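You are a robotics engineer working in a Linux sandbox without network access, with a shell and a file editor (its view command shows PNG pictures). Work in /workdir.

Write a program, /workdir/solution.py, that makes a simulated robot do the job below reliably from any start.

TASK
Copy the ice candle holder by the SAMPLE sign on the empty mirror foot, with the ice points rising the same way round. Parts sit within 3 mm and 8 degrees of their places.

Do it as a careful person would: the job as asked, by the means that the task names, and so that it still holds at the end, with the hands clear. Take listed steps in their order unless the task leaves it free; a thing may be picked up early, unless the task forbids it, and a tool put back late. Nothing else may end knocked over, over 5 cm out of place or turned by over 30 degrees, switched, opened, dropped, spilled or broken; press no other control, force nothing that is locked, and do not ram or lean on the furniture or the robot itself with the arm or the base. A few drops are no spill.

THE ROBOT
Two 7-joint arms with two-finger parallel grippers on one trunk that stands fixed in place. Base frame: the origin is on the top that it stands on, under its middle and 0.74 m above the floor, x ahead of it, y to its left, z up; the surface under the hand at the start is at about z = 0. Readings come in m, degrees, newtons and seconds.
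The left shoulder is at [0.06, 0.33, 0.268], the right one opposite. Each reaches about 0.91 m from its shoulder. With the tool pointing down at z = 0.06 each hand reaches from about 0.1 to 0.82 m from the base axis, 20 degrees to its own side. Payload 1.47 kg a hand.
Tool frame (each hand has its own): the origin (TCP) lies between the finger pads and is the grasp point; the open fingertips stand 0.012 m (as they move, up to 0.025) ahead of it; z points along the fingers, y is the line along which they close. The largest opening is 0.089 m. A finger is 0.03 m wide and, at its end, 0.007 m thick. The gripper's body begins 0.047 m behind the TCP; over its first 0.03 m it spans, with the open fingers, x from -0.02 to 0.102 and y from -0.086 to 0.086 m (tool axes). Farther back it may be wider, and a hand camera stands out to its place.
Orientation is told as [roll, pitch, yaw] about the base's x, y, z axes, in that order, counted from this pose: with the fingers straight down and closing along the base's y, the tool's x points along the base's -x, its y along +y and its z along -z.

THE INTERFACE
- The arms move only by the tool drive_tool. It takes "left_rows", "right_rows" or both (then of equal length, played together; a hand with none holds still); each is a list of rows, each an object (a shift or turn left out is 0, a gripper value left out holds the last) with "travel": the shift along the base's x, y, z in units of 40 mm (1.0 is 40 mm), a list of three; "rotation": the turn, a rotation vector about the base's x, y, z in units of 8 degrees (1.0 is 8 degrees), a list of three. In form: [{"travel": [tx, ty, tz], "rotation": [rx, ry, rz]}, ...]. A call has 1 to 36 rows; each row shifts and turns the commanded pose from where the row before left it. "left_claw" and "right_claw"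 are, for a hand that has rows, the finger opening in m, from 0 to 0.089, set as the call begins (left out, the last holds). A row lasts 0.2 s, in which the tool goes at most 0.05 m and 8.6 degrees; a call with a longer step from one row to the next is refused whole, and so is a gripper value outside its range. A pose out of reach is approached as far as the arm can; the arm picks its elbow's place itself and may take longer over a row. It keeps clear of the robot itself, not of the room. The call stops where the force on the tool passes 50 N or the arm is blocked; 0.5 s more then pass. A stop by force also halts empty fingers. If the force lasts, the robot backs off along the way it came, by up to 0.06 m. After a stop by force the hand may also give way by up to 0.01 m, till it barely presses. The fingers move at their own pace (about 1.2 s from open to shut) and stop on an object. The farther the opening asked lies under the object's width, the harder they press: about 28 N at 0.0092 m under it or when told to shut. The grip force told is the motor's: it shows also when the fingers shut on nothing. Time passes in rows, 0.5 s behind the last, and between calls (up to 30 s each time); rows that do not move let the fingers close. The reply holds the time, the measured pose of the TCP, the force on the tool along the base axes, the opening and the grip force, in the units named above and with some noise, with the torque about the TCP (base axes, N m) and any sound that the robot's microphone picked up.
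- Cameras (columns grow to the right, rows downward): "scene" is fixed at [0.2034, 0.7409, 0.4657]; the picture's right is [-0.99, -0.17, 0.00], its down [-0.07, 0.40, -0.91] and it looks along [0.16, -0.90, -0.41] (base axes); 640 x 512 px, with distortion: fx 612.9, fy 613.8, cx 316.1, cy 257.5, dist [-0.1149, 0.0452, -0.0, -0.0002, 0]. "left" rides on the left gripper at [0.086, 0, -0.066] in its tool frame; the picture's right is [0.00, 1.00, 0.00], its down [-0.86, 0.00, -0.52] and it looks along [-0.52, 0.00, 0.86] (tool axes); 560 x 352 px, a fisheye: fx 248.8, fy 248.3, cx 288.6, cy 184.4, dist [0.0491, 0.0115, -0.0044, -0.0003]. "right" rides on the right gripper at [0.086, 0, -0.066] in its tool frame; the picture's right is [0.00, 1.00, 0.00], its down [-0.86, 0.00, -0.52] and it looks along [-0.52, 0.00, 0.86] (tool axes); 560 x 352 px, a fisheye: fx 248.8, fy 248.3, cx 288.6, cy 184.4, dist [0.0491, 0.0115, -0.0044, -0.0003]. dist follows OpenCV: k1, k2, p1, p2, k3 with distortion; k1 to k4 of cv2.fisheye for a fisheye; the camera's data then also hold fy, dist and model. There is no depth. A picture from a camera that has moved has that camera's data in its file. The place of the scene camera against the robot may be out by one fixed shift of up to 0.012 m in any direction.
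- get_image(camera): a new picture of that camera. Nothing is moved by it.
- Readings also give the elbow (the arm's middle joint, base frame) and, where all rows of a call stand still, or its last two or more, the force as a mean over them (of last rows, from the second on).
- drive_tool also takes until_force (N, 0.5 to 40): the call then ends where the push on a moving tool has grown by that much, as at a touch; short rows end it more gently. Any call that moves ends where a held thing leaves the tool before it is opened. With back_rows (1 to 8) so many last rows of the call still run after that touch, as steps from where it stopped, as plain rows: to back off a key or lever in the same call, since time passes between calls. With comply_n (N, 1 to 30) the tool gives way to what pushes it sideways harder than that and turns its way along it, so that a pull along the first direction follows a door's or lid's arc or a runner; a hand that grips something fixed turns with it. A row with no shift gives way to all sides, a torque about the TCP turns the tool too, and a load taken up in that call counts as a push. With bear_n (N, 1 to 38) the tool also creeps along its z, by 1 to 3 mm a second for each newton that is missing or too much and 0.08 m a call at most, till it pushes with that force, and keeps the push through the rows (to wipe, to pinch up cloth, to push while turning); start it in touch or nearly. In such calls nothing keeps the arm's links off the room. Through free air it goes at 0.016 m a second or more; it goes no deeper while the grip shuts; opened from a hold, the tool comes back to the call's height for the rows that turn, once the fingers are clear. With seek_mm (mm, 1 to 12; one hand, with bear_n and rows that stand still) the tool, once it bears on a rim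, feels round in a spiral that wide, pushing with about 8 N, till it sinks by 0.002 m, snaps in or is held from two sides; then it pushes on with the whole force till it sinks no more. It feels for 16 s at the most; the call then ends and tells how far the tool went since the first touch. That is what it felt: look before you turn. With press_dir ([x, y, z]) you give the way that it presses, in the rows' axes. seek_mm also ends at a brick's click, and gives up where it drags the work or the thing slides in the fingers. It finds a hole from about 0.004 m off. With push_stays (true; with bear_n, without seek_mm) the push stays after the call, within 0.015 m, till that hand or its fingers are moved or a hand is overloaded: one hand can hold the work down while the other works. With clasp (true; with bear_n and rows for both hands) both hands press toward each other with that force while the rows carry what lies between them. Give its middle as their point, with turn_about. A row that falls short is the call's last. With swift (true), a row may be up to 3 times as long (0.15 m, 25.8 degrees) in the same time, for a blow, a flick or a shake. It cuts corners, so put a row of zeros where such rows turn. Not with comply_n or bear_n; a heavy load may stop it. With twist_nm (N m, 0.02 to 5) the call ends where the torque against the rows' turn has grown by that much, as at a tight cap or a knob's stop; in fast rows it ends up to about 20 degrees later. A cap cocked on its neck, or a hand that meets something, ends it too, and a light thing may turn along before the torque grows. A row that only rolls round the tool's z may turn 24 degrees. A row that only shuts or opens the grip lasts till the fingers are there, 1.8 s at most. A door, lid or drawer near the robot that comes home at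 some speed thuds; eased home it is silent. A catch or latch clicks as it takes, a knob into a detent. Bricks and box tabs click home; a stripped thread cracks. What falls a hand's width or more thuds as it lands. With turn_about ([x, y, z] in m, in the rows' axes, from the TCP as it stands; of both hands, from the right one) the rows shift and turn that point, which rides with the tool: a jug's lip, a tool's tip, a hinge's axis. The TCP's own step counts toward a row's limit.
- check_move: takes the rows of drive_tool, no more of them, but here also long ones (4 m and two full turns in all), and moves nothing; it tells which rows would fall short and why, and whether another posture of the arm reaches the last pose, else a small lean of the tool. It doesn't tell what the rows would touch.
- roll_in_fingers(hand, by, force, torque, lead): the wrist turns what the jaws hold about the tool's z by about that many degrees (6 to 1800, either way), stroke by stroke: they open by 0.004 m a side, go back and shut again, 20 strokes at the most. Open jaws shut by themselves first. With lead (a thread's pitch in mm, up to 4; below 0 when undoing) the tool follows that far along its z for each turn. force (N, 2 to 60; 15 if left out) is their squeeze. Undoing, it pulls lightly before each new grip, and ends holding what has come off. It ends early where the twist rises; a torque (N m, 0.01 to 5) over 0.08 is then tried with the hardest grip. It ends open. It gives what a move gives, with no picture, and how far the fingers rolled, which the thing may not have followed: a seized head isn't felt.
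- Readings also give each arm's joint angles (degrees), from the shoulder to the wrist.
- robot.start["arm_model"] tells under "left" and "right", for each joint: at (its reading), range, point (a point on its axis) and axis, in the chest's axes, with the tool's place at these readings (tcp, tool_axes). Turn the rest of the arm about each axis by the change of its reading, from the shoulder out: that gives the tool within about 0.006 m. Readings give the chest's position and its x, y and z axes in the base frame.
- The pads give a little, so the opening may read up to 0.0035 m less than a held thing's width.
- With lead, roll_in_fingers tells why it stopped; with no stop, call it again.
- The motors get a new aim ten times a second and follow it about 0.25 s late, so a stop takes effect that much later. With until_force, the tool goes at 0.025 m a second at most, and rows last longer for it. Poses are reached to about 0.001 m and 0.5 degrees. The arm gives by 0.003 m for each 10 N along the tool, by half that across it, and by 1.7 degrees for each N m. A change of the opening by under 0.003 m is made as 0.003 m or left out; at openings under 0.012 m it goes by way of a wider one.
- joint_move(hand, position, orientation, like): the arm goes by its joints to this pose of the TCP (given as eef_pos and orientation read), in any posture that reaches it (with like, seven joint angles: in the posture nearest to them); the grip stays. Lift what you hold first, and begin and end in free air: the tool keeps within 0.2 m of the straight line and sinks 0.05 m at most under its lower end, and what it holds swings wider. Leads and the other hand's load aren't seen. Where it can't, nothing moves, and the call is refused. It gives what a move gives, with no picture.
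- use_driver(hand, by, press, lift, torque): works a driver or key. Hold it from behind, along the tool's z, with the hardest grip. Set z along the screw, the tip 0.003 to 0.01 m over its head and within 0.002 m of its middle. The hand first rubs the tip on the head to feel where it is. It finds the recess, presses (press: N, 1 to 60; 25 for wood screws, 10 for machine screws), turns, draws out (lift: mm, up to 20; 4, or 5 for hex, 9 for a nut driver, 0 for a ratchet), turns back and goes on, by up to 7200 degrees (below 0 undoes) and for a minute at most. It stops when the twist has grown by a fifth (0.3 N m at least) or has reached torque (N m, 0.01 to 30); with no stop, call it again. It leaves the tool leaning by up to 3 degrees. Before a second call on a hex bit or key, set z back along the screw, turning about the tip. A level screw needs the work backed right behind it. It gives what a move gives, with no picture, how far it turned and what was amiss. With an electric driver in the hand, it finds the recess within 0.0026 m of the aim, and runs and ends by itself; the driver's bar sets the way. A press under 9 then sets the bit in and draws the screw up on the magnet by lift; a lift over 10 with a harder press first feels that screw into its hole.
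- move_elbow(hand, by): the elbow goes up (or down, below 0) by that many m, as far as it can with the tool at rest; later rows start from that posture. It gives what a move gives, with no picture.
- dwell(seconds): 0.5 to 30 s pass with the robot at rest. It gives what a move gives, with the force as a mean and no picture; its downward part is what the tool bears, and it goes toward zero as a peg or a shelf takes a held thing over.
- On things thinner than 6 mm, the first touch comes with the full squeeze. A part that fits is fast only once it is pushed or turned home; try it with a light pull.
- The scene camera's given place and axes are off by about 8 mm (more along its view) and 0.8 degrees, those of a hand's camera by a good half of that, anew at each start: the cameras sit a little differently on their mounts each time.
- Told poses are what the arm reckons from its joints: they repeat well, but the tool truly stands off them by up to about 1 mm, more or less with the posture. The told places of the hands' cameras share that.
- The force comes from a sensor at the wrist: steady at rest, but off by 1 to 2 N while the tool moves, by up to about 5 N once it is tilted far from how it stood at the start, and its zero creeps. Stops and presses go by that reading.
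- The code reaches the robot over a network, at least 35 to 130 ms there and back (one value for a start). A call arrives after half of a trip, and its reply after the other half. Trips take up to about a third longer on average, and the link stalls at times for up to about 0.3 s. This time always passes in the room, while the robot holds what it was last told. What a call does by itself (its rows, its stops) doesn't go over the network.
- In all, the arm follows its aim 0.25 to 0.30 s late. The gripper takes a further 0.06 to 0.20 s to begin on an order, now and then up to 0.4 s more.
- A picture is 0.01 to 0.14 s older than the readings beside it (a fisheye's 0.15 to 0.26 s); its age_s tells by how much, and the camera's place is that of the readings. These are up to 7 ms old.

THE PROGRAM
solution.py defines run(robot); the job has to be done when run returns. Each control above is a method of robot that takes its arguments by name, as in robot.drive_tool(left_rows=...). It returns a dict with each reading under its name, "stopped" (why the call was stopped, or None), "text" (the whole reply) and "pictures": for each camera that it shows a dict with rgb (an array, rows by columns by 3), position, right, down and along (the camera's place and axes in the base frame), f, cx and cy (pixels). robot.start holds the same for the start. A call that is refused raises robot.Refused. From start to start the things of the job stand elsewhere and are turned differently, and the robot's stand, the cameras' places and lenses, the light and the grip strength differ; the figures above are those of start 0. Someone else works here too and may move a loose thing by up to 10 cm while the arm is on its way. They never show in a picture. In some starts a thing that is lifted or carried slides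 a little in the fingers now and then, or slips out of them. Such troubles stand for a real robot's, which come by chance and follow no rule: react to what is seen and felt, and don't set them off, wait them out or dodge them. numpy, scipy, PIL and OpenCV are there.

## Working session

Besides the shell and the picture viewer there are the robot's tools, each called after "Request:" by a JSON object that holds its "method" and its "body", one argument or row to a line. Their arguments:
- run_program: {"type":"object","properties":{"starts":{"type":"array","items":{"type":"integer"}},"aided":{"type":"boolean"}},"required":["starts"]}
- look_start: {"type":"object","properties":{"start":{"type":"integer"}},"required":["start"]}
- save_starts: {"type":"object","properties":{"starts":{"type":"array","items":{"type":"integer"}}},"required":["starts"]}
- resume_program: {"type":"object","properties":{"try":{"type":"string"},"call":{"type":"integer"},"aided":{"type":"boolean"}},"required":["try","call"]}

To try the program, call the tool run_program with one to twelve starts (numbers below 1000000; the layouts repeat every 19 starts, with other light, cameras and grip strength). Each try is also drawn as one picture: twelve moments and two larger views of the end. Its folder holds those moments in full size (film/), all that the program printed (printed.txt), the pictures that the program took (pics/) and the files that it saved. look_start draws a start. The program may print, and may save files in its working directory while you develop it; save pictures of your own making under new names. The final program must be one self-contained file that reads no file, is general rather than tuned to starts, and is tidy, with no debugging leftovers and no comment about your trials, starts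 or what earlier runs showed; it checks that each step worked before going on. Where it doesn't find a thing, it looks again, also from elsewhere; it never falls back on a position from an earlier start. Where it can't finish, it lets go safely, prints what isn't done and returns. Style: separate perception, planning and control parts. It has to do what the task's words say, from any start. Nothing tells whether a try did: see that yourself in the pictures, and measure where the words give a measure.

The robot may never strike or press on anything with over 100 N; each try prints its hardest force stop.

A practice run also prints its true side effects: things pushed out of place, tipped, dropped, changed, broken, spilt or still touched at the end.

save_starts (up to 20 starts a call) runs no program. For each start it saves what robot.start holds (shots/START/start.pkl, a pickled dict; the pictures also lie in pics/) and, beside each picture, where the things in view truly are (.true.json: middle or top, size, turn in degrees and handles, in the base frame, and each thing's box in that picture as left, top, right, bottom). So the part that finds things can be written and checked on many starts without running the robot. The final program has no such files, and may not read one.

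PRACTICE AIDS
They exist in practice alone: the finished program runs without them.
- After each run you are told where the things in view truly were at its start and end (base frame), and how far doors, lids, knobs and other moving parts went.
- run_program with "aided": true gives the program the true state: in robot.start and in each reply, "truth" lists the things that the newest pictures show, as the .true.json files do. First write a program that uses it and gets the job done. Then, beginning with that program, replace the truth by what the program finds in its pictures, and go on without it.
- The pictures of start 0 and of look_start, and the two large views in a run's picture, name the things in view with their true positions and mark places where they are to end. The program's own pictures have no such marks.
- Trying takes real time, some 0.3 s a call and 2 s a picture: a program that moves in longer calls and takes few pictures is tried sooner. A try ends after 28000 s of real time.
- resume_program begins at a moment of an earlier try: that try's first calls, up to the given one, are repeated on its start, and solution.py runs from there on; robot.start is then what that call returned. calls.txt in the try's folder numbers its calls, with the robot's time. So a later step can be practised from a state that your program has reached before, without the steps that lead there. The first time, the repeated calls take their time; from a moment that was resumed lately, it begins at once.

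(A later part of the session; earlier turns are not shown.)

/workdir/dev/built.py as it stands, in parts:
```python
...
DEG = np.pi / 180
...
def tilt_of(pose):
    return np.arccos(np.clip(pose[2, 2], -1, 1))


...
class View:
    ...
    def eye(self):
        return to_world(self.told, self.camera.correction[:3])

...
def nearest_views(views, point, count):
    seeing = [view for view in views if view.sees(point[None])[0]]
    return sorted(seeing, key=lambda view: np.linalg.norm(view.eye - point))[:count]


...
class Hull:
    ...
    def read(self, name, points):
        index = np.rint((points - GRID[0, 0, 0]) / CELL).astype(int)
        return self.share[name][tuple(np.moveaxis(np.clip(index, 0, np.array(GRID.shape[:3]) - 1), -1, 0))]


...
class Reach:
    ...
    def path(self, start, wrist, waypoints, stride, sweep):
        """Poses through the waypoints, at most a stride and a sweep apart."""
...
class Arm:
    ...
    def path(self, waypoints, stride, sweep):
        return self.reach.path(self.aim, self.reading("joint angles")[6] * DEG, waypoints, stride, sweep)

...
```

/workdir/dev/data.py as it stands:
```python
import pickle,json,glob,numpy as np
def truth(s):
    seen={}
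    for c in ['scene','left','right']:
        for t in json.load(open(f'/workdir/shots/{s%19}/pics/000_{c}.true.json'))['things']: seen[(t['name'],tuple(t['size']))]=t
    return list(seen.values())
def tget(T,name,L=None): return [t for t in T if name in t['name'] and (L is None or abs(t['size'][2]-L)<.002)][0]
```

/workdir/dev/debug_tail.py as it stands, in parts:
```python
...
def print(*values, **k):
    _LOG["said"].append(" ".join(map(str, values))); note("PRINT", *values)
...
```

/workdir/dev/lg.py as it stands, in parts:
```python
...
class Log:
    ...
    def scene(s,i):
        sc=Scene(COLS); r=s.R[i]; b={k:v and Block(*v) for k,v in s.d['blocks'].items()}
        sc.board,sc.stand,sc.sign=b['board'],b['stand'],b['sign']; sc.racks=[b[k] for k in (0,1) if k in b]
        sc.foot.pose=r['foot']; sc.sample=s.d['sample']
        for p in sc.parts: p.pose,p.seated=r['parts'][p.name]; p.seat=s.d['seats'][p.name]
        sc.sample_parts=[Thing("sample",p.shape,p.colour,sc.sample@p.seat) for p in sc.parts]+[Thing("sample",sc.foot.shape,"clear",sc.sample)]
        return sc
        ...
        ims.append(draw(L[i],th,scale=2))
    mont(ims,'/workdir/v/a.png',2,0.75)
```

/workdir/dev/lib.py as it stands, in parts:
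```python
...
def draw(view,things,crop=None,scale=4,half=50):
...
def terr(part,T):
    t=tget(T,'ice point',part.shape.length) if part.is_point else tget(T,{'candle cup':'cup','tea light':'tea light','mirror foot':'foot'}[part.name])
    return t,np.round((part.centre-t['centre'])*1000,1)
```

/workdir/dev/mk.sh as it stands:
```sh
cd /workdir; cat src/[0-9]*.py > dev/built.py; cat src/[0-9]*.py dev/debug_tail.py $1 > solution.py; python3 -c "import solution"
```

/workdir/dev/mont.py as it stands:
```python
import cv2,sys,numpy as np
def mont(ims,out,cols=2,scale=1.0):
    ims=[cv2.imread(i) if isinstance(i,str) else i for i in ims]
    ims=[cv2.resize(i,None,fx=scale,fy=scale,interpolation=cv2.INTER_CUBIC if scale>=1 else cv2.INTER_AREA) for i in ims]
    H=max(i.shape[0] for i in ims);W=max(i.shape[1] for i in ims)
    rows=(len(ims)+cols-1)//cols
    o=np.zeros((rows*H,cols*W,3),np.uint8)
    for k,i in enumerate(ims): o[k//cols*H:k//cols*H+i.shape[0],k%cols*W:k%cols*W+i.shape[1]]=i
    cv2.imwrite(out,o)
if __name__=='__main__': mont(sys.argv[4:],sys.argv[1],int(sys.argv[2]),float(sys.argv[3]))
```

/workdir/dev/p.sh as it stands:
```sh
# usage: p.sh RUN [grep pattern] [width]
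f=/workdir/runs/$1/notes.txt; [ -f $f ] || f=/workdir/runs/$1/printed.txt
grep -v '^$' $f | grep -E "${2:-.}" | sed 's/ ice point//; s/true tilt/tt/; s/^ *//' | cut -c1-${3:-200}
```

```bash
cd /workdir/dev && for s in 41 55; do echo == $s; sh p.sh 013_start$s 'FORCED|TROUBLE|PRINT|stopped|plan |short|moved again|SOUND|aside' 230; done
```

```text
== 41
78 v13 plan 42 mm clear seat 266 left seat cost 1.88 open 0.038 len 0.013 pick [193.3 118.9 42.1] yaw -152 lean [0.00 0.00] place [320.4 39.3 60.5] yaw 180 lean [-0.00 0.00]
116 v18 short [-0.60 0.30 -2.2] [0.10 0.10 0.00] clock: 115.7
117 v18 moved again [0.50 -0.00 -0.20] [35.1 -10.4 12.8 139.5 2.7 50.7 46.0] [0.10 0.00 0.10] clock: 116.9
117 v19 plan 54 mm teal seat 702 left seat cost 2.95 open 0.038 len 0.017 pick [203.8 252.0 48.6] yaw 159 lean [-0.00 -15.0] place [371.3 62.6 67.0] yaw -180 lean [0.00 -15.0]
150 v24 stopped  [0.40 0.30 0.90] [0.03 0.05 0.01]
159 v25 plan 66 mm clear seat 844 right seat cost 1.71 open 0.038 len 0.022 pick [200.6 -135.7 57.1] yaw -96 lean [-0.00 0.00] place [404.3 38.1 75.5] yaw -120 lean [-0.00 -0.00]
193 v30 stopped  [0.40 -0.60 0.50] [0.03 -0.01 0.00]
202 v31 plan 78 mm teal seat 1032 left seat cost 1.00 open 0.038 len 0.022 pick [263.5 78.1 77.2] yaw 54 lean [-0.00 0.00] place [404.2 -8.6 87.5] yaw 60 lean [0.00 0.00]
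226 v34 FORCED DROP 78 mm tea at [486.8 2.7 173.8] tilt 1.9 | err [-0.18 0.66 -3.2] tt 2 yawerr -0 0.1248
226 v34 SOUND heard: thud
231 v34 TROUBLE the 78 mm teal slipped out of the fingers
231 v34 PRINT Setback: the 78 mm teal slipped out of the fingers.
276 v48 plan 78 mm teal stand 3692 right stand cost 5.19 open 0.041 len 0.026 pick [461.2 -3.5 42.4] yaw -12 lean [-0.12 -19.7] place [488.0 -45.8 42.5] yaw -90 lean [-0.00 60.0]
342 v53 stopped  [0.90 -0.10 1.6] [-0.11 0.03 0.13]
347 v54 plan 78 mm teal seat 1014 right seat cost 1.02 open 0.038 len 0.022 pick [488.0 -28.0 77.0] yaw 180 lean [0.00 0.00] place [403.7 -8.4 87.5] yaw -180 lean [0.00 0.00]
387 v59 short [-0.40 -0.50 -2.7] [0.10 0.00 -0.20] clock: 386.8
388 v59 moved again [0.40 0.60 0.35] [58.3 5.0 -15.4 122.6 1.5 52.7 42.3] [-0.10 -0.20 -0.10] clock: 388.0
388 v60 plan candle cup seat 986 right seat cost 1.78 open 0.064 len 0.013 pick [364.8 -213.6 79.5] yaw -180 lean [0.00 0.00] place [362.2 15.5 90.7] yaw 180 lean [0.00 0.00]
408 v63 FORCED DROP candle cu at [290.9 2.6 167.2] tilt 0.1 | err [-2.1 0.56 0.24] tt 0 0.07245
408 v63 SOUND heard: thud
413 v63 TROUBLE the candle cup slipped out of the fingers
413 v63 PRINT Setback: the candle cup slipped out of the fingers.
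464 v77 plan candle cup seat 1734 left seat cost 4.36 open 0.064 len 0.007 pick [228.6 -43.4 44.0] yaw -136 lean [0.00 18.7] place [363.7 15.4 94.0] yaw 177 lean [0.00 -50.0]
513 v82 stopped  [1.0 0.30 1.8] [-0.01 -0.06 0.03]
518 v84 TROUBLE the mirror foot is no longer where it was
518 v84 PRINT Setback: the mirror foot is no longer where it was.
569 v98 plan tea light seat 1152 right seat cost 3.94 open 0.056 len 0.009 pick [482.1 -242.8 41.3] yaw -137 lean [-0.00 0.00] place [362.1 15.2 103.1] yaw -120 lean [0.00 -0.00]
600 v100 FORCED DROP tea light at [212.1 -14.8 156.6] tilt 0.1 | err [-0.85 -0.76 -0.44] tt 0 0.1529
600 v100 SOUND heard: thud
605 v100 TROUBLE the tea light slipped out of the fingers
605 v100 PRINT Setback: the tea light slipped out of the fingers.
666 v114 plan tea light seat 240 right seat cost 6.28 open 0.056 len 0.009 pick [112.4 -44.7 33.1] yaw -173 lean [0.00 -0.00] place [362.2 15.2 103.1] yaw -165 lean [0.00 0.00]
699 v119 stopped  [-0.20 -0.30 0.90] [0.00 0.00 -0.01]
704 v121 plan 90 mm clear seat 672 right seat cost 2.29 open 0.038 len 0.022 pick [302.1 -237.1 91.7] yaw 120 lean [0.00 -15.0] place [366.9 -40.4 98.0] yaw 120 lean [-0.00 -15.0]
726 v124 FORCED DROP 90 mm cle at [344.5 -33.1 182.1] tilt 0.0 | err [-0.50 0.89 0.07] tt 0 yawerr 1 0.05154
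726 v124 SOUND heard: thud
730 v124 TROUBLE the 90 mm clear slipped out of the fingers
730 v124 PRINT Setback: the 90 mm clear slipped out of the fingers.
782 v138 plan 90 mm clear stand 4630 left stand cost 5.36 open 0.041 len 0.017 pick [233.5 -82.3 40.3] yaw 26 lean [0.93 -40.1] place [402.3 -202.2 76.0] yaw 60 lean [0.00 50.0]
813 v139 short [0.20 -0.26 80.3] [0.60 0.90 0.30] clock: 813.0
814 v139 moved again [0.20 -0.36 80.6] [80.0 15.0 5.7 116.9 -40.6 74.7 -47.2] [0.60 0.90 0.30] clock: 813.8
814 v139 TROUBLE the left arm was stopped on its way
814 v139 PRINT Setback: the left arm was stopped on its way.
865 v153 plan 90 mm clear stand 1848 right stand cost 6.37 open 0.041 len 0.021 pick [232.2 -82.1 39.4] yaw 26 lean [-0.04 -29.2] place [465.9 -190.5 77.5] yaw 120 lean [0.00 60.0]
922 v158 stopped  [-0.60 0.40 0.10] [-0.04 -0.04 0.02]
926 v159 plan 90 mm clear seat 636 right seat cost 2.44 open 0.038 len 0.022 pick [476.0 -216.7 87.5] yaw 90 lean [-0.00 -15.0] place [366.6 -40.3 98.0] yaw 120 lean [-0.00 -15.0]
962 v164 stopped  [0.00 -0.20 0.90] [-0.07 0.06 0.04]
966 v165 plan 102 mm teal seat 974 right seat cost 1.05 open 0.038 len 0.022 pick [297.8 -109.6 105.2] yaw -60 lean [0.00 0.00] place [321.2 -7.8 111.5] yaw -60 lean [-0.00 -0.00]
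1005 v170 short [-0.50 -0.20 -2.5] [0.10 0.20 0.30] clock: 1005.3
1006 v170 moved again [0.20 0.20 -0.11] [31.5 -5.7 19.2 134.5 2.2 51.1 -70.6] [0.00 0.10 0.20] clock: 1006.5
1028 v174 PRINT The candle holder is built.
== 55
82 v13 plan 42 mm clear seat 106 left seat cost 5.30 open 0.038 len 0.013 pick [215.8 195.9 50.0] yaw 130 lean [0.00 0.00] place [312.2 49.4 60.5] yaw 120 lean [-0.00 0.00]
115 v18 stopped  [-0.10 -0.20 0.20] [0.04 0.05 0.00]
118 v18 stopped  [0.00 0.10 0.40] [0.02 0.05 -0.01]
122 v19 plan 54 mm teal seat 794 left seat cost 2.16 open 0.038 len 0.017 pick [269.0 327.7 56.5] yaw -166 lean [-0.00 -15.0] place [362.3 72.9 67.0] yaw -180 lean [-0.00 -15.0]
142 v21 FORCED DROP 54 mm tea at [301.5 247.2 164.2] tilt 0.1 | err [0.46 0.16 0.18] tt 0 yawerr 1 0.2284
142 v21 SOUND heard: thud
147 v21 TROUBLE the 54 mm teal slipped out of the fingers
147 v21 PRINT Setback: the 54 mm teal slipped out of the fingers.
225 v35 plan 54 mm teal lay 2270 left lay cost 7.40 open 0.041 len 0.027 pick [313.8 241.3 38.5] yaw -39 lean [-0.41 -20.0] place [322.7 280.0 37.9] yaw 60 lean [-0.00 -20.0]
234 v37 short [0.69 0.71 3.6] [0.50 0.00 -0.20] clock: 234.4
235 v37 moved again [0.69 0.71 3.5] [-6.3 -29.7 29.1 175.5 63.8 28.6 107.3] [0.50 -0.10 -0.10] clock: 235.3
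235 v37 TROUBLE the left arm was stopped on its way
235 v37 PRINT Setback: the left arm was stopped on its way.
294 v51 plan 54 mm teal lay 708 right lay cost 8.19 open 0.041 len 0.025 pick [319.5 236.5 39.4] yaw -39 lean [-0.47 21.3] place [482.3 77.9 38.2] yaw -60 lean [-0.00 20.0]
349 v56 stopped  [-0.10 -0.20 0.70] [-0.02 -0.02 -0.01]
354 v57 plan 54 mm teal stand 3174 right stand cost 4.27 open 0.041 len 0.019 pick [489.2 65.9 38.8] yaw 120 lean [0.00 -30.0] place [438.4 -226.0 37.5] yaw -60 lean [0.00 60.0]
400 v62 stopped  [-0.10 -0.30 0.60] [-0.04 -0.03 -0.04]
405 v63 plan 54 mm teal seat 796 right seat cost 1.59 open 0.038 len 0.022 pick [428.0 -208.0 53.0] yaw -150 lean [0.00 0.00] place [353.8 74.0 63.5] yaw -180 lean [0.00 0.00]
446 v68 short [0.00 -0.50 -2.6] [0.20 0.20 -0.20] clock: 445.6
447 v68 moved again [-0.20 0.20 0.33] [13.8 12.9 42.5 116.2 -10.5 54.6 61.3] [0.00 0.00 -0.20] clock: 446.8
447 v69 plan 66 mm clear seat 712 right seat cost 1.26 open 0.038 len 0.022 pick [233.9 -127.3 65.1] yaw 167 lean [0.00 0.00] place [396.0 50.1 75.5] yaw -180 lean [0.00 0.00]
480 v74 stopped  [-0.10 -0.60 0.90] [0.03 -0.04 -0.02]
489 v75 plan 78 mm teal seat 1044 left seat cost 1.31 open 0.038 len 0.022 pick [212.3 132.0 77.1] yaw 67 lean [-0.00 0.00] place [396.1 2.3 87.5] yaw 60 lean [-0.00 0.00]
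525 v80 stopped  [1.0 -0.30 0.20] [0.07 0.18 0.00]
535 v81 plan candle cup seat 916 right seat cost 1.93 open 0.064 len 0.013 pick [501.4 -154.7 79.8] yaw 174 lean [0.00 -0.00] place [353.9 25.9 90.7] yaw -179 lean [0.00 0.00]
555 v83 FORCED DROP candle cu at [234.0 -4.1 167.4] tilt 0.1 | err [0.04 -0.09 1.4] tt 1 0.1236
555 v83 SOUND heard: thud
560 v83 TROUBLE the candle cup slipped out of the fingers
560 v83 PRINT Setback: the candle cup slipped out of the fingers.
632 v97 plan candle cup seat 1900 right seat cost 4.60 open 0.064 len 0.012 pick [217.8 55.8 39.5] yaw -75 lean [-0.00 -17.5] place [353.2 26.2 89.0] yaw 164 lean [0.00 50.0]
659 v101 TROUBLE the mirror foot is no longer where it was
659 v101 aside right stand cost 3.70 open 0.064 len 0.011 pick [353.2 25.8 207.4] yaw 164 lean [-0.02 49.4] place [476.6 -16.8 78.5] yaw -76 lean [0.03 49.2]
675 v101 stopped  [0.10 0.30 0.40] [-0.04 0.00 -0.01]
679 v102 PRINT Setback: the mirror foot is no longer where it was.
731 v116 plan candle cup seat 1056 left seat cost 1.76 open 0.064 len 0.013 pick [477.9 -18.3 79.9] yaw -173 lean [-0.00 -0.00] place [354.1 25.8 90.7] yaw -180 lean [0.00 0.00]
780 v121 stopped  [1.1 -0.20 0.20] [0.08 0.19 0.00]
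790 v123 plan tea light seat 1152 right seat cost 4.09 open 0.056 len 0.009 pick [392.1 -299.6 38.5] yaw -159 lean [-20.3 7.0] place [354.7 24.9 103.1] yaw -165 lean [0.00 -0.00]
814 v126 FORCED DROP tea light at [336.2 23.0 156.5] tilt 0.1 | err [0.15 -1.0 1.5] tt 2 0.01865
819 v126 TROUBLE the tea light slipped out of the fingers
819 v126 PRINT Setback: the tea light slipped out of the fingers.
869 v140 plan tea light seat 1152 left seat cost 5.18 open 0.056 len 0.009 pick [237.6 -86.2 47.2] yaw 157 lean [-10.8 25.2] place [354.2 26.0 103.1] yaw 150 lean [0.00 0.00]
911 v145 stopped  [1.2 -0.60 0.50] [0.05 0.19 0.02]
920 v147 plan 90 mm clear seat 672 right seat cost 2.28 open 0.038 len 0.022 pick [296.4 -227.3 91.7] yaw 122 lean [-0.00 -15.0] place [359.1 -30.7 98.0] yaw 120 lean [0.00 -15.0]
948 v149 FORCED DROP 90 mm cle at [217.9 -66.2 182.0] tilt 0.0 | err [-0.13 0.84 0.98] tt 1 yawerr -1 0.1641
948 v149 SOUND heard: thud
952 v149 TROUBLE the 90 mm clear slipped out of the fingers
952 v149 PRINT Setback: the 90 mm clear slipped out of the fingers.
1022 v163 plan 90 mm clear seat 642 right seat cost 2.19 open 0.038 len 0.022 pick [224.3 -73.2 87.7] yaw -60 lean [0.00 15.0] place [358.9 -30.0 98.0] yaw -60 lean [-0.00 15.0]
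1057 v168 stopped  [0.00 -0.30 0.50] [-0.01 0.05 -0.01]
1062 v169 plan 102 mm teal seat 974 right seat cost 1.06 open 0.038 len 0.022 pick [290.5 -99.7 105.3] yaw -62 lean [-0.00 0.00] place [312.6 1.9 111.5] yaw -60 lean [-0.00 -0.00]
1098 v174 short [-0.10 0.10 -2.9] [0.10 0.10 -0.40] clock: 1098.4
1100 v174 moved again [-0.30 -0.10 0.03] [53.7 -5.1 -1.1 134.1 0.00 51.0 -66.8] [0.30 -0.10 -0.50] clock: 1099.6
1121 v178 PRINT The candle holder is built.
```

```bash
cd /workdir/dev && export OMP_NUM_THREADS=1 && sh mk.sh && cat lib.py | head -60 && cat > t29.py <<'E'
from lg import *
L=Log(sys.argv[1]); name=sys.argv[2]; last=None
for i,r in enumerate(L.R):
    for t in r['truth']:
        if name in t['name']:
            cur=(t['name'],tuple(np.round(t['centre'],3)),t.get('yaw'),t.get('tilt'))
            key=cur[0]+str(t.get('size'))
            last=last or {}
            if last.get(key)!=cur: print(i,round(r['clock']),cur); last[key]=cur
E
python3 t29.py 013_start55 sign; ls ../runs/013_start55; python3 -c "
from lg import *
L=Log('013_start55'); print([ (t['name']) for t in L.R[-1]['truth']]); print(L.R[-1]['truth'][0])"
```

```text
import glob,sys,types
src=''.join(open(f).read() for f in sorted(glob.glob('/workdir/src/[0-9]*.py')))
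if open('/workdir/dev/built.py').read()!=src: open('/workdir/dev/built.py','w').write(src)
from built import *
import pickle,time
from data import *
from mont import mont
def tool_of(r,h): return pose_of(r[h+'_eef_pos'],Rotation.from_euler('xyz',r[h+'_orientation'],degrees=True).as_matrix()@TOOL_DOWN)
COLS=[np.array(c) for c in ((0.06,0.33),(0.06,-0.33),(0,0))]
def draw(view,things,crop=None,scale=4,half=50):
    im=np.clip(view.rgb[...,::-1],0,255).astype(np.uint8)
    if crop is not None:
        c=view.project(np.array(crop)); o=np.round(c-half); size=(int(2*half*scale),)*2
    else: o=np.zeros(2); size=(im.shape[1]*scale,im.shape[0]*scale)
    M=np.array([[scale,0,-o[0]*scale],[0,scale,-o[1]*scale]],float)
    im=cv2.warpAffine(im,M,size,flags=cv2.INTER_CUBIC)
    for k,(shape,pose) in enumerate(things):
        e=shape.edges
        f=np.einsum("nfk,nk->nf", e.normals, unit(to_local(pose, view.eye) - e.middle))
        sh=((f.min(1)<=0)&(f.max(1)>0))|((f.min(1)>0)&(e.kind!=SMOOTH))
        for t in (-.5,.5):
            for q in (view.project(to_world(pose,e.middle[sh]+t*e.half[sh]))-o)*scale: cv2.circle(im,tuple(np.int32(np.round(q*8))),8,[(0,0,255),(0,255,0),(0,255,255)][k%3],-1,cv2.LINE_AA,3)
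    return im
def terr(part,T):
    t=tget(T,'ice point',part.shape.length) if part.is_point else tget(T,{'candle cup':'cup','tea light':'tea light','mirror foot':'foot'}[part.name])
    return t,np.round((part.centre-t['centre'])*1000,1)
0 10 ('sample sign', (np.float64(0.327), np.float64(0.22), np.float64(0.022)), -89.0, 0)
22 153 ('sample sign', (np.float64(0.361), np.float64(0.21), np.float64(0.022)), -111.0, 0)
calls.txt
film
film.png
log.pkl
notes.txt
pics
printed.txt
solution.py
['empty mirror foot', 'stemmed candle cup', 'purple tea light', 'clear ice point', 'teal ice point', 'clear ice point', 'teal ice point', 'clear ice point', 'teal ice point', 'finished ice candle holder', 'sample sign', 'left ice rack', 'blue project board', 'goblet stand', 'right ice rack', 'red tape gun']
{'name': 'empty mirror foot', 'centre': [0.354, 0.026, 0.02], 'size': [0.136, 0.136, 0.024], 'yaw': -89.0, 'tilt': 0, 'foot_top_z': [0.008, 0.033]}
```

```bash
cd /workdir/dev && export OMP_NUM_THREADS=1 && for s in 51 54 56 45 48 42; do echo == $s; sh p.sh 013_start$s 'FORCED|TROUBLE|PRINT|aside' 130 | uniq -f2 -c; python3 - <<E
from lg import *
L=Log('013_start$s')
for t in L.R[-1]['truth'][:9]: print('    ',t['name'],t['size'][2],t['centre'],t['yaw'],t['tilt'],t.get('foot_top_z'))
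E
done
```

```text
== 51
      1 176 v27 FORCED DROP 66 mm cle at [254.5 -21.1 169.9] tilt 0.0 | err [-0.45 -0.09 -0.14] tt 0 yawerr -0 0.1142
      1 180 v27 TROUBLE the 66 mm clear slipped out of the fingers
      1 180 v27 PRINT Setback: the 66 mm clear slipped out of the fingers.
      1 352 v56 FORCED DROP candle cu at [344.3 12.8 167.5] tilt 0.0 | err [-0.70 0.80 0.49] tt 0 0.01852
      1 356 v56 TROUBLE the candle cup slipped out of the fingers
      1 356 v56 PRINT Setback: the candle cup slipped out of the fingers.
      4 405 v70 PRINT Setback: neither hand can take the candle cup.
      1 701 v130 TROUBLE the 102 mm teal slipped out of the fingers
      1 701 v130 PRINT Setback: the 102 mm teal slipped out of the fingers.
      2 749 v144 PRINT Setback: neither hand can take the candle cup.
      1 916 v175 FORCED DROP 90 mm cle at [479.0 -51.0 182.0] tilt 0.2 | err [0.04 -0.02 0.04] tt 1 yawerr 0 0.1338
      1 920 v175 TROUBLE the 90 mm clear slipped out of the fingers
      1 920 v175 PRINT Setback: the 90 mm clear slipped out of the fingers.
      1 1143 v210 PRINT Not done. Not in place: candle cup, tea light.
     empty mirror foot 0.024 [0.363, 0.015, 0.02] -90.0 0 [0.008, 0.033]
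     stemmed candle cup 0.061 [0.242, -0.002, 0.039] 85.0 180 [0.008, 0.069]
     purple tea light 0.039 [0.392, -0.233, 0.028] 170.0 0 [0.008, 0.047]
     clear ice point 0.042 [0.322, 0.039, 0.04] 150.0 0 [0.019, 0.061]
     teal ice point 0.054 [0.363, 0.063, 0.046] 30.0 0 [0.019, 0.073]
     clear ice point 0.066 [0.405, 0.039, 0.052] 150.0 0 [0.019, 0.085]
     teal ice point 0.078 [0.404, -0.009, 0.058] 29.0 0 [0.019, 0.097]
     clear ice point 0.09 [0.363, -0.033, 0.064] 90.0 0 [0.019, 0.109]
     teal ice point 0.102 [0.322, -0.009, 0.07] -90.0 0 [0.019, 0.121]
== 54
      1 187 v27 FORCED DROP 66 mm cle at [257.7 6.8 170.0] tilt 0.1 | err [-0.25 -1.2 0.05] tt 0 yawerr 0 0.1023
      1 192 v27 TROUBLE the 66 mm clear slipped out of the fingers
      1 192 v27 PRINT Setback: the 66 mm clear slipped out of the fingers.
      1 362 v55 FORCED DROP candle cu at [435.1 -153.5 167.4] tilt 0.1 | err [0.09 -0.51 1.4] tt 1 0.1992
      1 368 v55 TROUBLE the candle cup slipped out of the fingers
      1 368 v55 PRINT Setback: the candle cup slipped out of the fingers.
      7 417 v69 PRINT Setback: neither hand can take the candle cup.
      1 953 v175 FORCED DROP 102 mm te at [212.1 -58.6 188.1] tilt 0.1 | err [0.14 0.43 3.1] tt 1 yawerr 0 0.1704
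      1 958 v175 TROUBLE the 102 mm teal slipped out of the fingers
      1 958 v175 PRINT Setback: the 102 mm teal slipped out of the fingers.
      1 1082 v198 PRINT Not done. Not in place: candle cup, tea light.
     empty mirror foot 0.024 [0.358, 0.029, 0.02] -91.0 0 [0.008, 0.033]
     stemmed candle cup 0.061 [0.457, -0.244, 0.039] 146.0 180 [0.008, 0.069]
     purple tea light 0.039 [0.352, -0.247, 0.028] -110.0 0 [0.008, 0.047]
     clear ice point 0.042 [0.317, 0.054, 0.04] -90.0 0 [0.019, 0.061]
     teal ice point 0.054 [0.358, 0.078, 0.046] -91.0 0 [0.019, 0.073]
     clear ice point 0.066 [0.399, 0.053, 0.052] -91.0 0 [0.019, 0.085]
     teal ice point 0.078 [0.399, 0.005, 0.058] -91.0 0 [0.019, 0.097]
     clear ice point 0.09 [0.357, -0.018, 0.064] -91.0 0 [0.019, 0.109]
     teal ice point 0.102 [0.316, 0.006, 0.07] -90.0 0 [0.019, 0.121]
== 56
      1 140 v21 FORCED DROP 54 mm tea at [216.1 122.9 164.0] tilt 0.0 | err [-0.94 1.9 0.03] tt 0 yawerr -0 0.177
      1 144 v21 TROUBLE the 54 mm teal slipped out of the fingers
      1 144 v21 PRINT Setback: the 54 mm teal slipped out of the fingers.
      1 364 v56 FORCED DROP candle cu at [286.4 -22.9 167.5] tilt 0.1 | err [-0.57 0.07 0.49] tt 1 0.03696
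      1 368 v56 TROUBLE the candle cup slipped out of the fingers
      1 368 v56 PRINT Setback: the candle cup slipped out of the fingers.
      5 500 v82 PRINT Setback: neither hand can take the candle cup.
      1 840 v154 TROUBLE the 90 mm clear slipped out of the fingers
      1 840 v154 PRINT Setback: the 90 mm clear slipped out of the fingers.
      1 959 v176 FORCED DROP 102 mm te at [178.6 -80.9 188.0] tilt 0.0 | err [0.64 1.1 0.04] tt 0 yawerr -0 0.1577
      1 964 v176 TROUBLE the 102 mm teal slipped out of the fingers
      1 964 v176 PRINT Setback: the 102 mm teal slipped out of the fingers.
      1 1082 v199 PRINT Not done. Not in place: candle cup, tea light.
     empty mirror foot 0.024 [0.323, -0.018, 0.02] -88.0 0 [0.008, 0.033]
     stemmed candle cup 0.061 [0.331, -0.149, 0.024] -4.0 71 [-0.01, 0.058]
     purple tea light 0.039 [0.461, -0.192, 0.028] 118.0 0 [0.008, 0.047]
     clear ice point 0.042 [0.281, 0.004, 0.04] 152.0 0 [0.019, 0.061]
     teal ice point 0.054 [0.322, 0.03, 0.046] -148.0 0 [0.019, 0.073]
     clear ice point 0.066 [0.364, 0.007, 0.052] -29.0 0 [0.019, 0.085]
     teal ice point 0.078 [0.365, -0.041, 0.058] 31.0 0 [0.019, 0.097]
     clear ice point 0.09 [0.324, -0.066, 0.064] -88.0 0 [0.019, 0.109]
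     teal ice point 0.102 [0.282, -0.044, 0.07] -88.0 0 [0.019, 0.121]
== 45
      1 146 v22 FORCED DROP 54 mm tea at [349.7 61.0 164.1] tilt 0.1 | err [0.68 -0.04 0.13] tt 0 yawerr -0 0.04194
      1 151 v22 TROUBLE the 54 mm teal slipped out of the fingers
      1 151 v22 PRINT Setback: the 54 mm teal slipped out of the fingers.
      1 243 v38 TROUBLE the 54 mm teal slipped out of the fingers
      1 243 v38 PRINT Setback: the 54 mm teal slipped out of the fingers.
      6 293 v52 PRINT Setback: neither hand can take the 54 mm teal.
      1 854 v151 FORCED DROP candle cu at [310.2 13.9 167.4] tilt 0.1 | err [-0.77 -0.11 1.4] tt 0 0.05467
      1 859 v151 TROUBLE the candle cup slipped out of the fingers
      1 859 v151 PRINT Setback: the candle cup slipped out of the fingers.
      3 910 v165 PRINT Setback: neither hand can take the candle cup.
      1 1061 v193 PRINT Not done. Not in place: 54 mm teal, 90 mm clear ice point, 102 mm teal ice point, candle cup, tea light.
     empty mirror foot 0.024 [0.364, 0.022, 0.02] -90.0 0 [0.008, 0.033]
     stemmed candle cup 0.061 [0.308, -0.038, 0.024] -161.0 71 [-0.013, 0.061]
     purple tea light 0.039 [0.478, -0.269, 0.028] 20.0 0 [0.008, 0.047]
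     clear ice point 0.042 [0.322, 0.046, 0.04] 30.0 0 [0.019, 0.061]
     teal ice point 0.054 [0.336, -0.1, 0.018] -147.0 90 [0.008, 0.028]
     clear ice point 0.066 [0.405, 0.046, 0.052] 30.0 0 [0.019, 0.085]
     teal ice point 0.078 [0.405, -0.002, 0.058] 90.0 0 [0.019, 0.097]
     clear ice point 0.09 [0.299, -0.223, 0.057] -90.0 0 [0.012, 0.102]
     teal ice point 0.102 [0.299, -0.103, 0.063] -90.0 0 [0.012, 0.114]
== 48
      1 141 v22 FORCED DROP 54 mm tea at [363.6 47.3 164.1] tilt 0.1 | err [-1.4 0.27 0.06] tt 0 yawerr -0 0.03286
      1 146 v22 TROUBLE the 54 mm teal slipped out of the fingers
      1 146 v22 PRINT Setback: the 54 mm teal slipped out of the fingers.
      7 196 v36 PRINT Setback: neither hand can take the 54 mm teal.
      1 813 v149 FORCED DROP candle cu at [258.5 -9.1 167.3] tilt 0.0 | err [-0.52 -0.11 0.31] tt 0 0.1072
      1 817 v149 TROUBLE the candle cup slipped out of the fingers
      1 817 v149 PRINT Setback: the candle cup slipped out of the fingers.
      1 992 v179 FORCED DROP tea light at [344.8 12.0 156.7] tilt 0.1 | err [-0.17 -0.97 -0.28] tt 0 0.0184
      1 996 v179 TROUBLE the tea light slipped out of the fingers
      1 996 v179 PRINT Setback: the tea light slipped out of the fingers.
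      1 1161 v207 TROUBLE the tea light met something on its way down
      1 1161 v207 aside right stand cost 3.24 open 0.056 len 0.007 pick [445.1 -223.2 62.5] yaw -123 lean [-0.09 -29.6] place [412.5 -251.
      1 1176 v208 PRINT Setback: the tea light met something on its way down.
      1 1392 v244 FORCED DROP 90 mm cle at [292.2 -39.3 181.9] tilt 0.0 | err [-0.80 0.71 -0.11] tt 1 yawerr -0 0.08896
      1 1396 v244 TROUBLE the 90 mm clear slipped out of the fingers
      1 1396 v244 PRINT Setback: the 90 mm clear slipped out of the fingers.
      1 1400 v244 PRINT Not done. Not in place: 54 mm teal, 90 mm clear ice point, 102 mm teal ice point.
     empty mirror foot 0.024 [0.363, 0.015, 0.02] -90.0 0 [0.008, 0.033]
     stemmed candle cup 0.061 [0.363, 0.015, 0.05] 27.0 0 [0.02, 0.081]
     purple tea light 0.039 [0.364, 0.015, 0.09] 176.0 0 [0.071, 0.11]
     clear ice point 0.042 [0.321, 0.039, 0.04] 30.0 0 [0.019, 0.061]
     teal ice point 0.054 [0.403, -0.06, 0.018] 154.0 90 [0.003, 0.033]
     clear ice point 0.066 [0.404, 0.039, 0.052] -150.0 0 [0.019, 0.085]
     teal ice point 0.078 [0.405, -0.009, 0.058] -90.0 0 [0.019, 0.097]
     clear ice point 0.09 [0.213, -0.064, 0.181] -90.0 1 [0.136, 0.226]
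     teal ice point 0.102 [0.301, -0.108, 0.063] -91.0 0 [0.012, 0.114]
== 42
      1 140 v22 FORCED DROP 54 mm tea at [362.5 60.5 164.0] tilt 0.0 | err [-0.48 -0.51 -0.03] tt 0 yawerr -0 0.04815
      1 145 v22 TROUBLE the 54 mm teal slipped out of the fingers
      1 145 v22 PRINT Setback: the 54 mm teal slipped out of the fingers.
      1 332 v51 FORCED DROP candle cu at [363.4 12.7 167.2] tilt 0.1 | err [-0.65 -0.31 2.2] tt 1 2.251e-05
      1 337 v51 TROUBLE the candle cup slipped out of the fingers
      1 337 v51 PRINT Setback: the candle cup slipped out of the fingers.
      7 385 v65 PRINT Setback: the candle cup is not in sight.
      1 903 v172 FORCED DROP 102 mm te at [267.8 -19.7 187.9] tilt 0.2 | err [-0.18 -0.73 0.92] tt 0 yawerr -0 0.1009
      1 908 v172 TROUBLE the 102 mm teal slipped out of the fingers
      1 908 v172 PRINT Setback: the 102 mm teal slipped out of the fingers.
      1 1028 v195 PRINT Not done. Not in place: candle cup, tea light.
     empty mirror foot 0.024 [0.363, 0.013, 0.02] -89.0 0 [0.008, 0.033]
     stemmed candle cup 0.061 [0.361, 0.016, 0.044] 179.0 96 [0.018, 0.07]
     purple tea light 0.039 [0.496, -0.242, 0.028] 53.0 0 [0.008, 0.047]
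     clear ice point 0.042 [0.321, 0.037, 0.04] -29.0 0 [0.019, 0.061]
     teal ice point 0.054 [0.362, 0.061, 0.046] -89.0 0 [0.019, 0.073]
     clear ice point 0.066 [0.404, 0.037, 0.052] 31.0 0 [0.019, 0.085]
     teal ice point 0.078 [0.405, -0.011, 0.058] -30.0 0 [0.019, 0.097]
     clear ice point 0.09 [0.364, -0.035, 0.064] -89.0 0 [0.019, 0.109]
     teal ice point 0.102 [0.322, -0.011, 0.07] -90.0 0 [0.019, 0.121]
```

```bash
cd /workdir/dev && export OMP_NUM_THREADS=1 && cat > t30.py <<'E'
# t30 run:view:partindex ... : nearest survey views of a part with overlay
from lg import *
ims=[]
for a in sys.argv[1:]:
    run,i,k=a.split(':'); L=Log(run); i=int(i); sc=L.scene(i+1); p=sc.parts[int(k)]
    t,_=terr(replace(p,pose=np.eye(4)),L.R[i]['truth']); c=np.array(t['centre'])
    vs=nearest_views([L[j] for j in range(i-13,i+1)],c,3)
    print(a,p.name,t['centre'],t['tilt'],None if p.pose is None else (p.centre,tilt_of(p.pose)/DEG))
    for v in vs: ims.append(draw(v,[(p.shape,p.pose)] if p.pose is not None else [],crop=c,scale=3,half=70))
mont(ims,'/workdir/v/a.png',3,0.8)
E
python3 t30.py 013_start56:82:6 013_start45:52:1 013_start45:165:6 013_start48:36:1 013_start42:65:6
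```

```text
013_start56:82:6 candle cup [0.331, -0.149, 0.024] 71 (array([ 0.33, -0.15,  0.02]), np.float64(69.02768117476961))
013_start45:52:1 54 mm teal ice point [0.336, -0.1, 0.018] 90 (array([ 0.34, -0.1 ,  0.02]), np.float64(90.92043860408828))
013_start45:165:6 candle cup [0.308, -0.038, 0.024] 71 (array([ 0.31, -0.04,  0.02]), np.float64(67.48521941524412))
013_start48:36:1 54 mm teal ice point [0.403, -0.06, 0.018] 90 (array([ 0.4 , -0.06,  0.02]), np.float64(90.48974104545914))
013_start42:65:6 candle cup [0.361, 0.016, 0.044] 96 None
```

View /workdir/v/a.png

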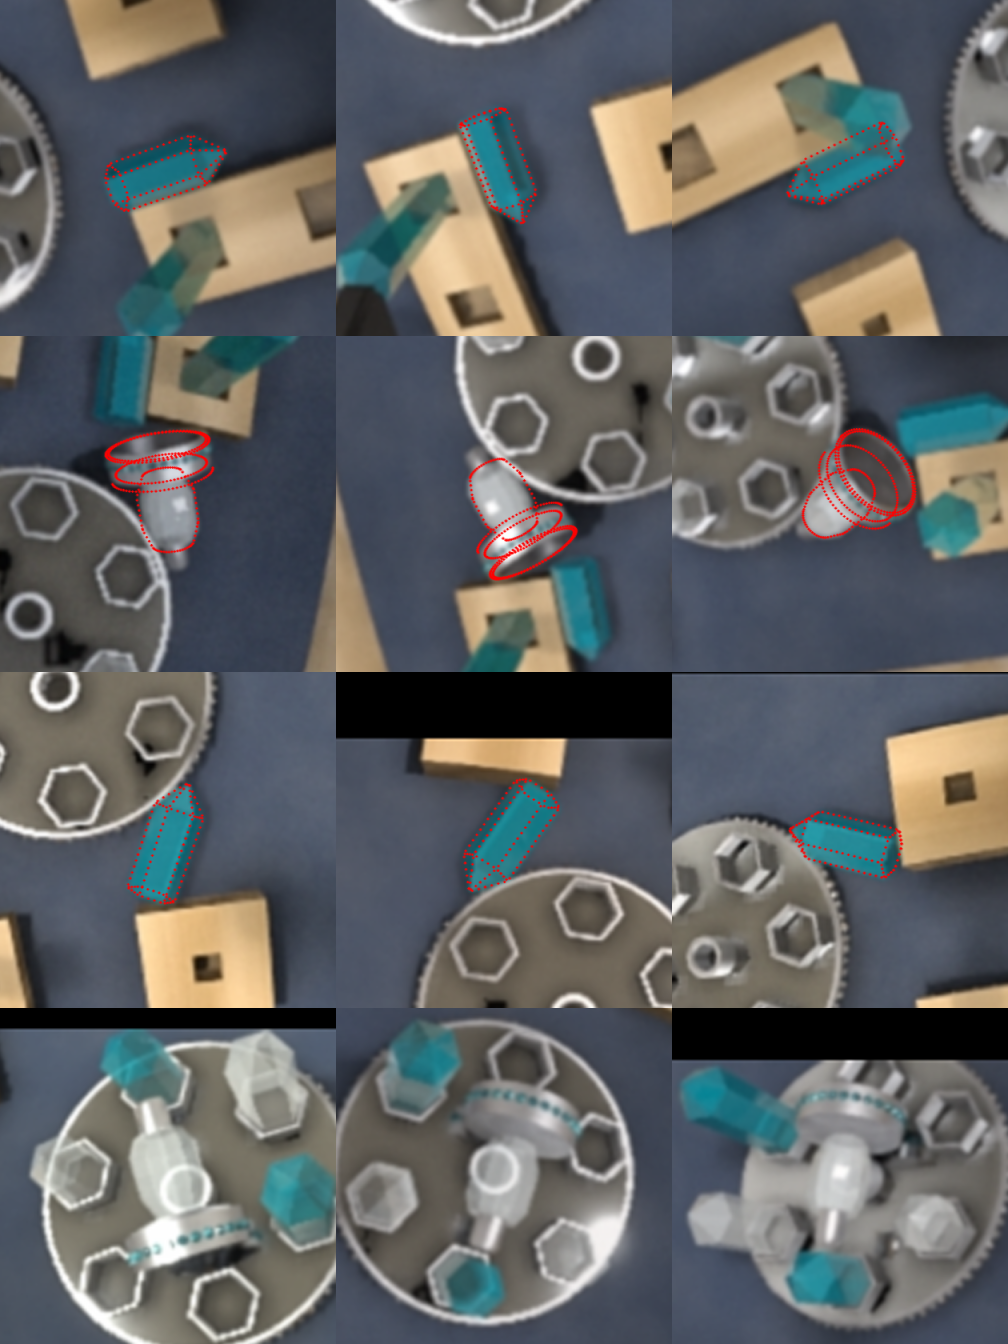

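```bash
cd /workdir/dev && export OMP_NUM_THREADS=1 && cat > t31.py <<'E'
import glob,re,os
n=0
for f in sorted(glob.glob('/workdir/runs/0*/')):
    p=f+'notes.txt' if os.path.exists(f+'notes.txt') else f+'printed.txt'
    if not os.path.exists(p): continue
    L=open(p).read().split('\n'); g=None; forced=False; steps=[]
    grips=sum(' grip ' in l for l in L); n+=grips
    for i,l in enumerate(L):
        w=l.split()
        if len(w)<3: continue
        if w[2]=='grip': g=float(w[0]); forced=False; steps=[]
        elif 'FORCED' in l: forced=True
        elif 'slipped' in l and ('TROUBLE' in l) and not forced:
            name=l.split('TROUBLE the ')[1][:7]
            nx=next((m for m in L[i:] if 'found '+name in m),'')
            print(f.split('/')[-2],name,'dt',float(w[0])-g,' '.join(steps)[:50],'|',nx.split(' at ')[-1][:75])
        else: steps.append(w[2])
print(n)
E
python3 t31.py
```

```text
009_start10 78 mm t dt 7.0 in foot stopped | [403.7 -8.5 67.2] tilt 0.0 | err [-1.3 0.54 9.2] true tilt 0 yawerr -0
009_start15 78 mm t dt 3.0 stopped | [258.7 29.9 47.2] tilt 0.0 | err [0.67 -0.14 0.20] true tilt 0 yawerr 0
010_start10 102 mm  dt 2.0 stopped | [294.8 -34.4 18.5] tilt 89.4 | err [-0.22 0.64 0.48] true tilt 90
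010_start10 102 mm  dt 11.0 in SOUND stopped | [392.4 -219.4 59.0] tilt 0.0 | err [-0.56 0.57 0.00] true tilt 0 yawerr -0
010_start12 90 mm c dt 1.0 stopped | [317.3 -314.1 57.1] tilt 0.0 | err [0.30 -0.12 0.15] true tilt 0 yawerr 1
010_start12 66 mm c dt 5.0 SOUND stopped | [301.0 -261.8 33.9] tilt 89.9 | err [-0.03 0.16 0.88] true tilt 90
010_start15 90 mm c dt 5.0 SOUND stopped | [310.2 -206.3 68.1] tilt 0.0 | err [1.2 -0.26 0.07] true tilt 0 yawerr 1
010_start2 42 mm c dt 1.0 stopped | [144.2 64.8 10.3] tilt 90.2 | err [0.20 -0.22 0.33] true tilt 90
012_start19 candle  dt 2.0 SOUND stopped | [471.0 -129.3 39.1] tilt 0.0 | err [0.03 -0.29 0.14] true tilt 0
013_start45 54 mm t dt 5.0 SOUND stopped | [335.6 -99.9 18.5] tilt 90.9 | err [-0.41 0.07 0.51] true tilt 90
013_start51 102 mm  dt 11.0 in stopped | [475.8 -207.5 59.1] tilt 0.0 | err [0.77 0.51 0.11] true tilt 0 yawerr -2
013_start56 90 mm c dt 1.0 stopped | [394.3 -291.7 53.1] tilt 0.0 | err [1.3 0.30 0.08] true tilt 0 yawerr -1
396
```

```bash
cd /workdir/dev && export OMP_NUM_THREADS=1 && sh p.sh 013_start41 . 170 | grep -E ' v(7[89]|8[0-4]) '; sh p.sh 013_start55 . 170 | grep -E ' v(9[89]|10[01]) '; sh p.sh 013_start48 . 170 | grep -E ' v(19[3-9]|20[0-8]) ' | grep -v -E 'found|seated'; python3 lg.py 013_start41 83 84; cp ../v/a.png ../v/b.png; python3 lg.py 013_start55 100 101; python3 -c "
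import cv2,numpy as np
cv2.imwrite('/workdir/v/a.png',np.vstack([cv2.imread('/workdir/v/b.png'),cv2.imread('/workdir/v/a.png')]))"
```

```text
482 v78 close 0.7425 0.5959 candle cu at [258.4 -15.9 23.7] tilt 63.8 | err [0.44 -0.89 -0.35] tt 71 up [-0.89 0.12 0.44]
485 v79 close 0.6986 0.4426 candle cu at [258.0 -16.4 23.2] tilt 63.2 | err [-0.05 -1.4 -0.79] tt 71 up [-0.89 0.01 0.45]
492 v79 grip 0.0456 0.0456 [0.60 0.24 -0.06] [0.50 0.90 0.50]
498 v80 in hand [-0.43 0.26 0.16] [-0.02 -0.31 0.03] 0.4276 0.5404 0.0456 candle cu at [332.2 15.7 167.4] tilt 0.6 | err [-0.83 -1.3 1.4] tt 7
500 v81 in hand [-0.11 -0.27 0.15] [-0.02 -0.16 0.02] 0.3997 0.4847 0.0456 candle cu at [362.0 15.4 166.9] tilt 0.2 | err [-1.00 -0.64 0.90] tt 8
500 v81 foot [0.59 -1.9 0.00] -0.6633 0.3
506 v82 in hand [0.09 -0.31 -0.34] [0.02 0.24 -0.02] 0.4316 0.4685 0.0456 candle cu at [362.4 14.0 72.9] tilt 0.2 | err [-0.56 -0.01 0.89] tt 8
506 v82 foot [-0.37 0.74 0.00] 0.3748 0.625
513 v82 stopped  [1.0 0.30 1.8] [-0.01 -0.06 0.03]
513 v82 down [0.89 0.14 2.1]
513 v83 in hand [0.32 -0.37 0.29] [-0.02 -0.20 0.01] 0.4432 0.4945 0.0452 candle cu at [361.5 14.4 51.7] tilt 0.2 | err [0.53 -0.62 0.74] tt 5
513 v83 home? [0.67 -0.14 1.7] 0.1241
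518 v84 foot [0.14 -0.18 -0.00] 0.4941 0.15
518 v84 TROUBLE the mirror foot is no longer where it was
518 v84 PRINT Setback: the mirror foot is no longer where it was.
636 v98 close 0.5961 0.4246 candle cu at [226.3 22.1 22.6] tilt 67.1 | err [0.28 0.06 -1.4] tt 71 up [-0.91 -0.12 0.39]
640 v99 close 0.4605 0.4908 candle cu at [226.2 22.0 22.2] tilt 67.1 | err [0.20 0.03 -1.8] tt 71 up [-0.89 -0.23 0.39]
648 v99 grip 0.0452 0.0456 [0.08 0.22 -0.07] [0.10 0.20 0.40]
656 v100 in hand [-0.06 -0.37 1.1] [0.00 0.56 0.01] 0.63 0.7496 0.0452 candle cu at [475.4 -3.0 167.9] tilt 0.4 | err [2.4 -0.00 -1.1] tt 3
659 v101 in hand [-0.03 -0.05 0.26] [0.01 0.20 0.01] 0.5603 0.6304 0.0452 candle cu at [354.3 26.0 167.5] tilt 0.2 | err [2.3 0.01 -1.5] tt 4
659 v101 foot [-2.2 -0.95 0.00] 1.264 0.09301
659 v101 TROUBLE the mirror foot is no longer where it was
659 v101 aside right stand cost 3.70 open 0.064 len 0.011 pick [353.2 25.8 207.4] yaw 164 lean [-0.02 49.4] place [476.6 -16.8 78.5] yaw -76 lean [0.03 49.2]
675 v101 stopped  [0.10 0.30 0.40] [-0.04 0.00 -0.01]
675 v101 down [-0.98 -0.48 -1.4]
1045 v193 survey foot 0.4487
1061 v193 elbow left [-0.04 0.42 0.53] [27.6 -34.2 -41.3 122.2 -21.9 85.0 21.5]
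1062 v193 elbow now [-0.03 0.37 0.55] [9.7 -27.8 -29.4 122.8 -13.3 81.8 13.1] [-0.20 -0.46 -0.28]
1062 v193 plan tea light lay 84 right lay cost 11.38 open 0.056 len 0.018 pick [266.9 -60.3 40.0] yaw -12 lean [0.00 -32.2] place [476.0 -183.5 39.9] yaw -90 lean [-0.00 
1068 v194 close 0.8634 0.8824 tea light at [290.8 -65.0 28.9] tilt 88.1 | err [19.8 -4.0 2.9] tt 92 up [-1.00 0.08 0.03]
1072 v195 close 0.7043 0.6811 tea light at [290.8 -65.1 28.8] tilt 87.8 | err [19.8 -4.1 2.8] tt 92 up [-1.00 0.07 0.04]
1079 v195 grip 0.0372 0.038 [-0.21 0.42 0.71] [-1.0 0.00 2.5]
1085 v196 in hand [0.63 0.52 1.6] [-0.00 -0.04 -0.00] 0.458 0.8826 0.0372 tea light at [477.0 -208.7 153.8] tilt 90.0 | err [0.99 -20.7 0.77] tt 90
1087 v197 in hand [-0.05 0.03 0.04] [-0.00 0.02 -0.00] 0.886 0.8885 0.0372 tea light at [476.0 -207.9 155.8] tilt 90.0 | err [1.00 -20.9 0.77] tt 90
1094 v198 in hand [-0.07 0.04 0.07] [-0.00 -0.01 -0.00] 0.6421 0.6832 0.0372 tea light at [476.1 -208.0 35.8] tilt 89.9 | err [1.1 -21.0 0.76] tt 90
1097 v198 stopped  [-0.10 0.00 0.80] [0.03 0.01 0.01]
1097 v198 down [0.32 -0.41 0.74]
1102 v199 check area
1102 v199 plan tea light stand 2302 right stand cost 4.31 open 0.056 len 0.007 pick [476.0 -221.4 36.8] yaw -90 lean [0.00 60.0] place [445.4 -223.8 40.9] yaw -123 lean [
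1111 v200 close 0.8487 0.8824 tea light at [474.0 -208.5 25.5] tilt 88.7 | err [2.0 -21.5 -1.5] tt 92 up [-1.00 0.08 0.02]
1115 v201 close 0.7751 0.759 tea light at [473.4 -208.4 26.3] tilt 88.0 | err [1.4 -21.4 -0.75] tt 92 up [-1.00 0.05 0.04]
1123 v201 grip 0.0372 0.038 [0.17 -0.26 0.23] [-0.90 0.10 0.90]
1129 v202 in hand [0.14 0.49 0.17] [-0.02 0.14 0.01] 0.9357 0.9435 0.0372 tea light at [441.1 -232.8 156.7] tilt 0.1 | err [0.11 -0.80 21.7] tt 180
1131 v203 in hand [-0.02 0.08 0.06] [-0.02 0.05 0.01] 0.948 0.95 0.0372 tea light at [440.1 -232.4 156.5] tilt 0.1 | err [0.06 -1.4 21.5] tt 180
1137 v203 stopped  [-0.20 0.00 0.90] [0.03 0.00 0.01]
1141 v204 in hand [-0.08 0.11 -0.01] [-0.02 0.01 0.01] 0.9459 0.9465 0.0372 tea light at [440.4 -232.4 156.2] tilt 0.1 | err [0.41 -1.4 21.2] tt 180
1143 v205 in hand [-0.02 -0.01 0.02] [-0.02 -0.01 0.01] 0.9471 0.9475 0.0372 tea light at [439.6 -231.9 156.0] tilt 0.2 | err [0.57 -0.90 21.0] tt 180
1149 v205 stopped  [0.00 0.10 0.80] [0.03 0.03 0.00]
1153 v206 in hand [-0.22 0.01 -0.01] [-0.00 -0.66 0.00] 0.8437 0.9304 0.0372 tea light at [439.8 -232.0 156.8] tilt 0.6 | err [0.80 -0.97 21.8] tt 179
1155 v207 in hand [-0.12 -0.01 0.03] [0.00 -0.41 -0.00] 0.9266 0.949 0.0372 tea light at [439.8 -231.9 156.8] tilt 0.5 | err [0.81 -0.93 21.8] tt 179
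1161 v207 stopped  [0.30 0.30 0.50] [0.01 0.06 -0.01]
1161 v207 TROUBLE the tea light met something on its way down
1161 v207 aside right stand cost 3.24 open 0.056 len 0.007 pick [445.1 -223.2 62.5] yaw -123 lean [-0.09 -29.6] place [412.5 -251.0 41.3] yaw -153 lean [-0.08 -29.1]
1172 v207 stopped  [-0.40 0.10 0.90] [0.01 -0.02 0.02]
1172 v207 down [-0.05 0.10 21.2]
1176 v208 PRINT Setback: the tea light met something on its way down.
```

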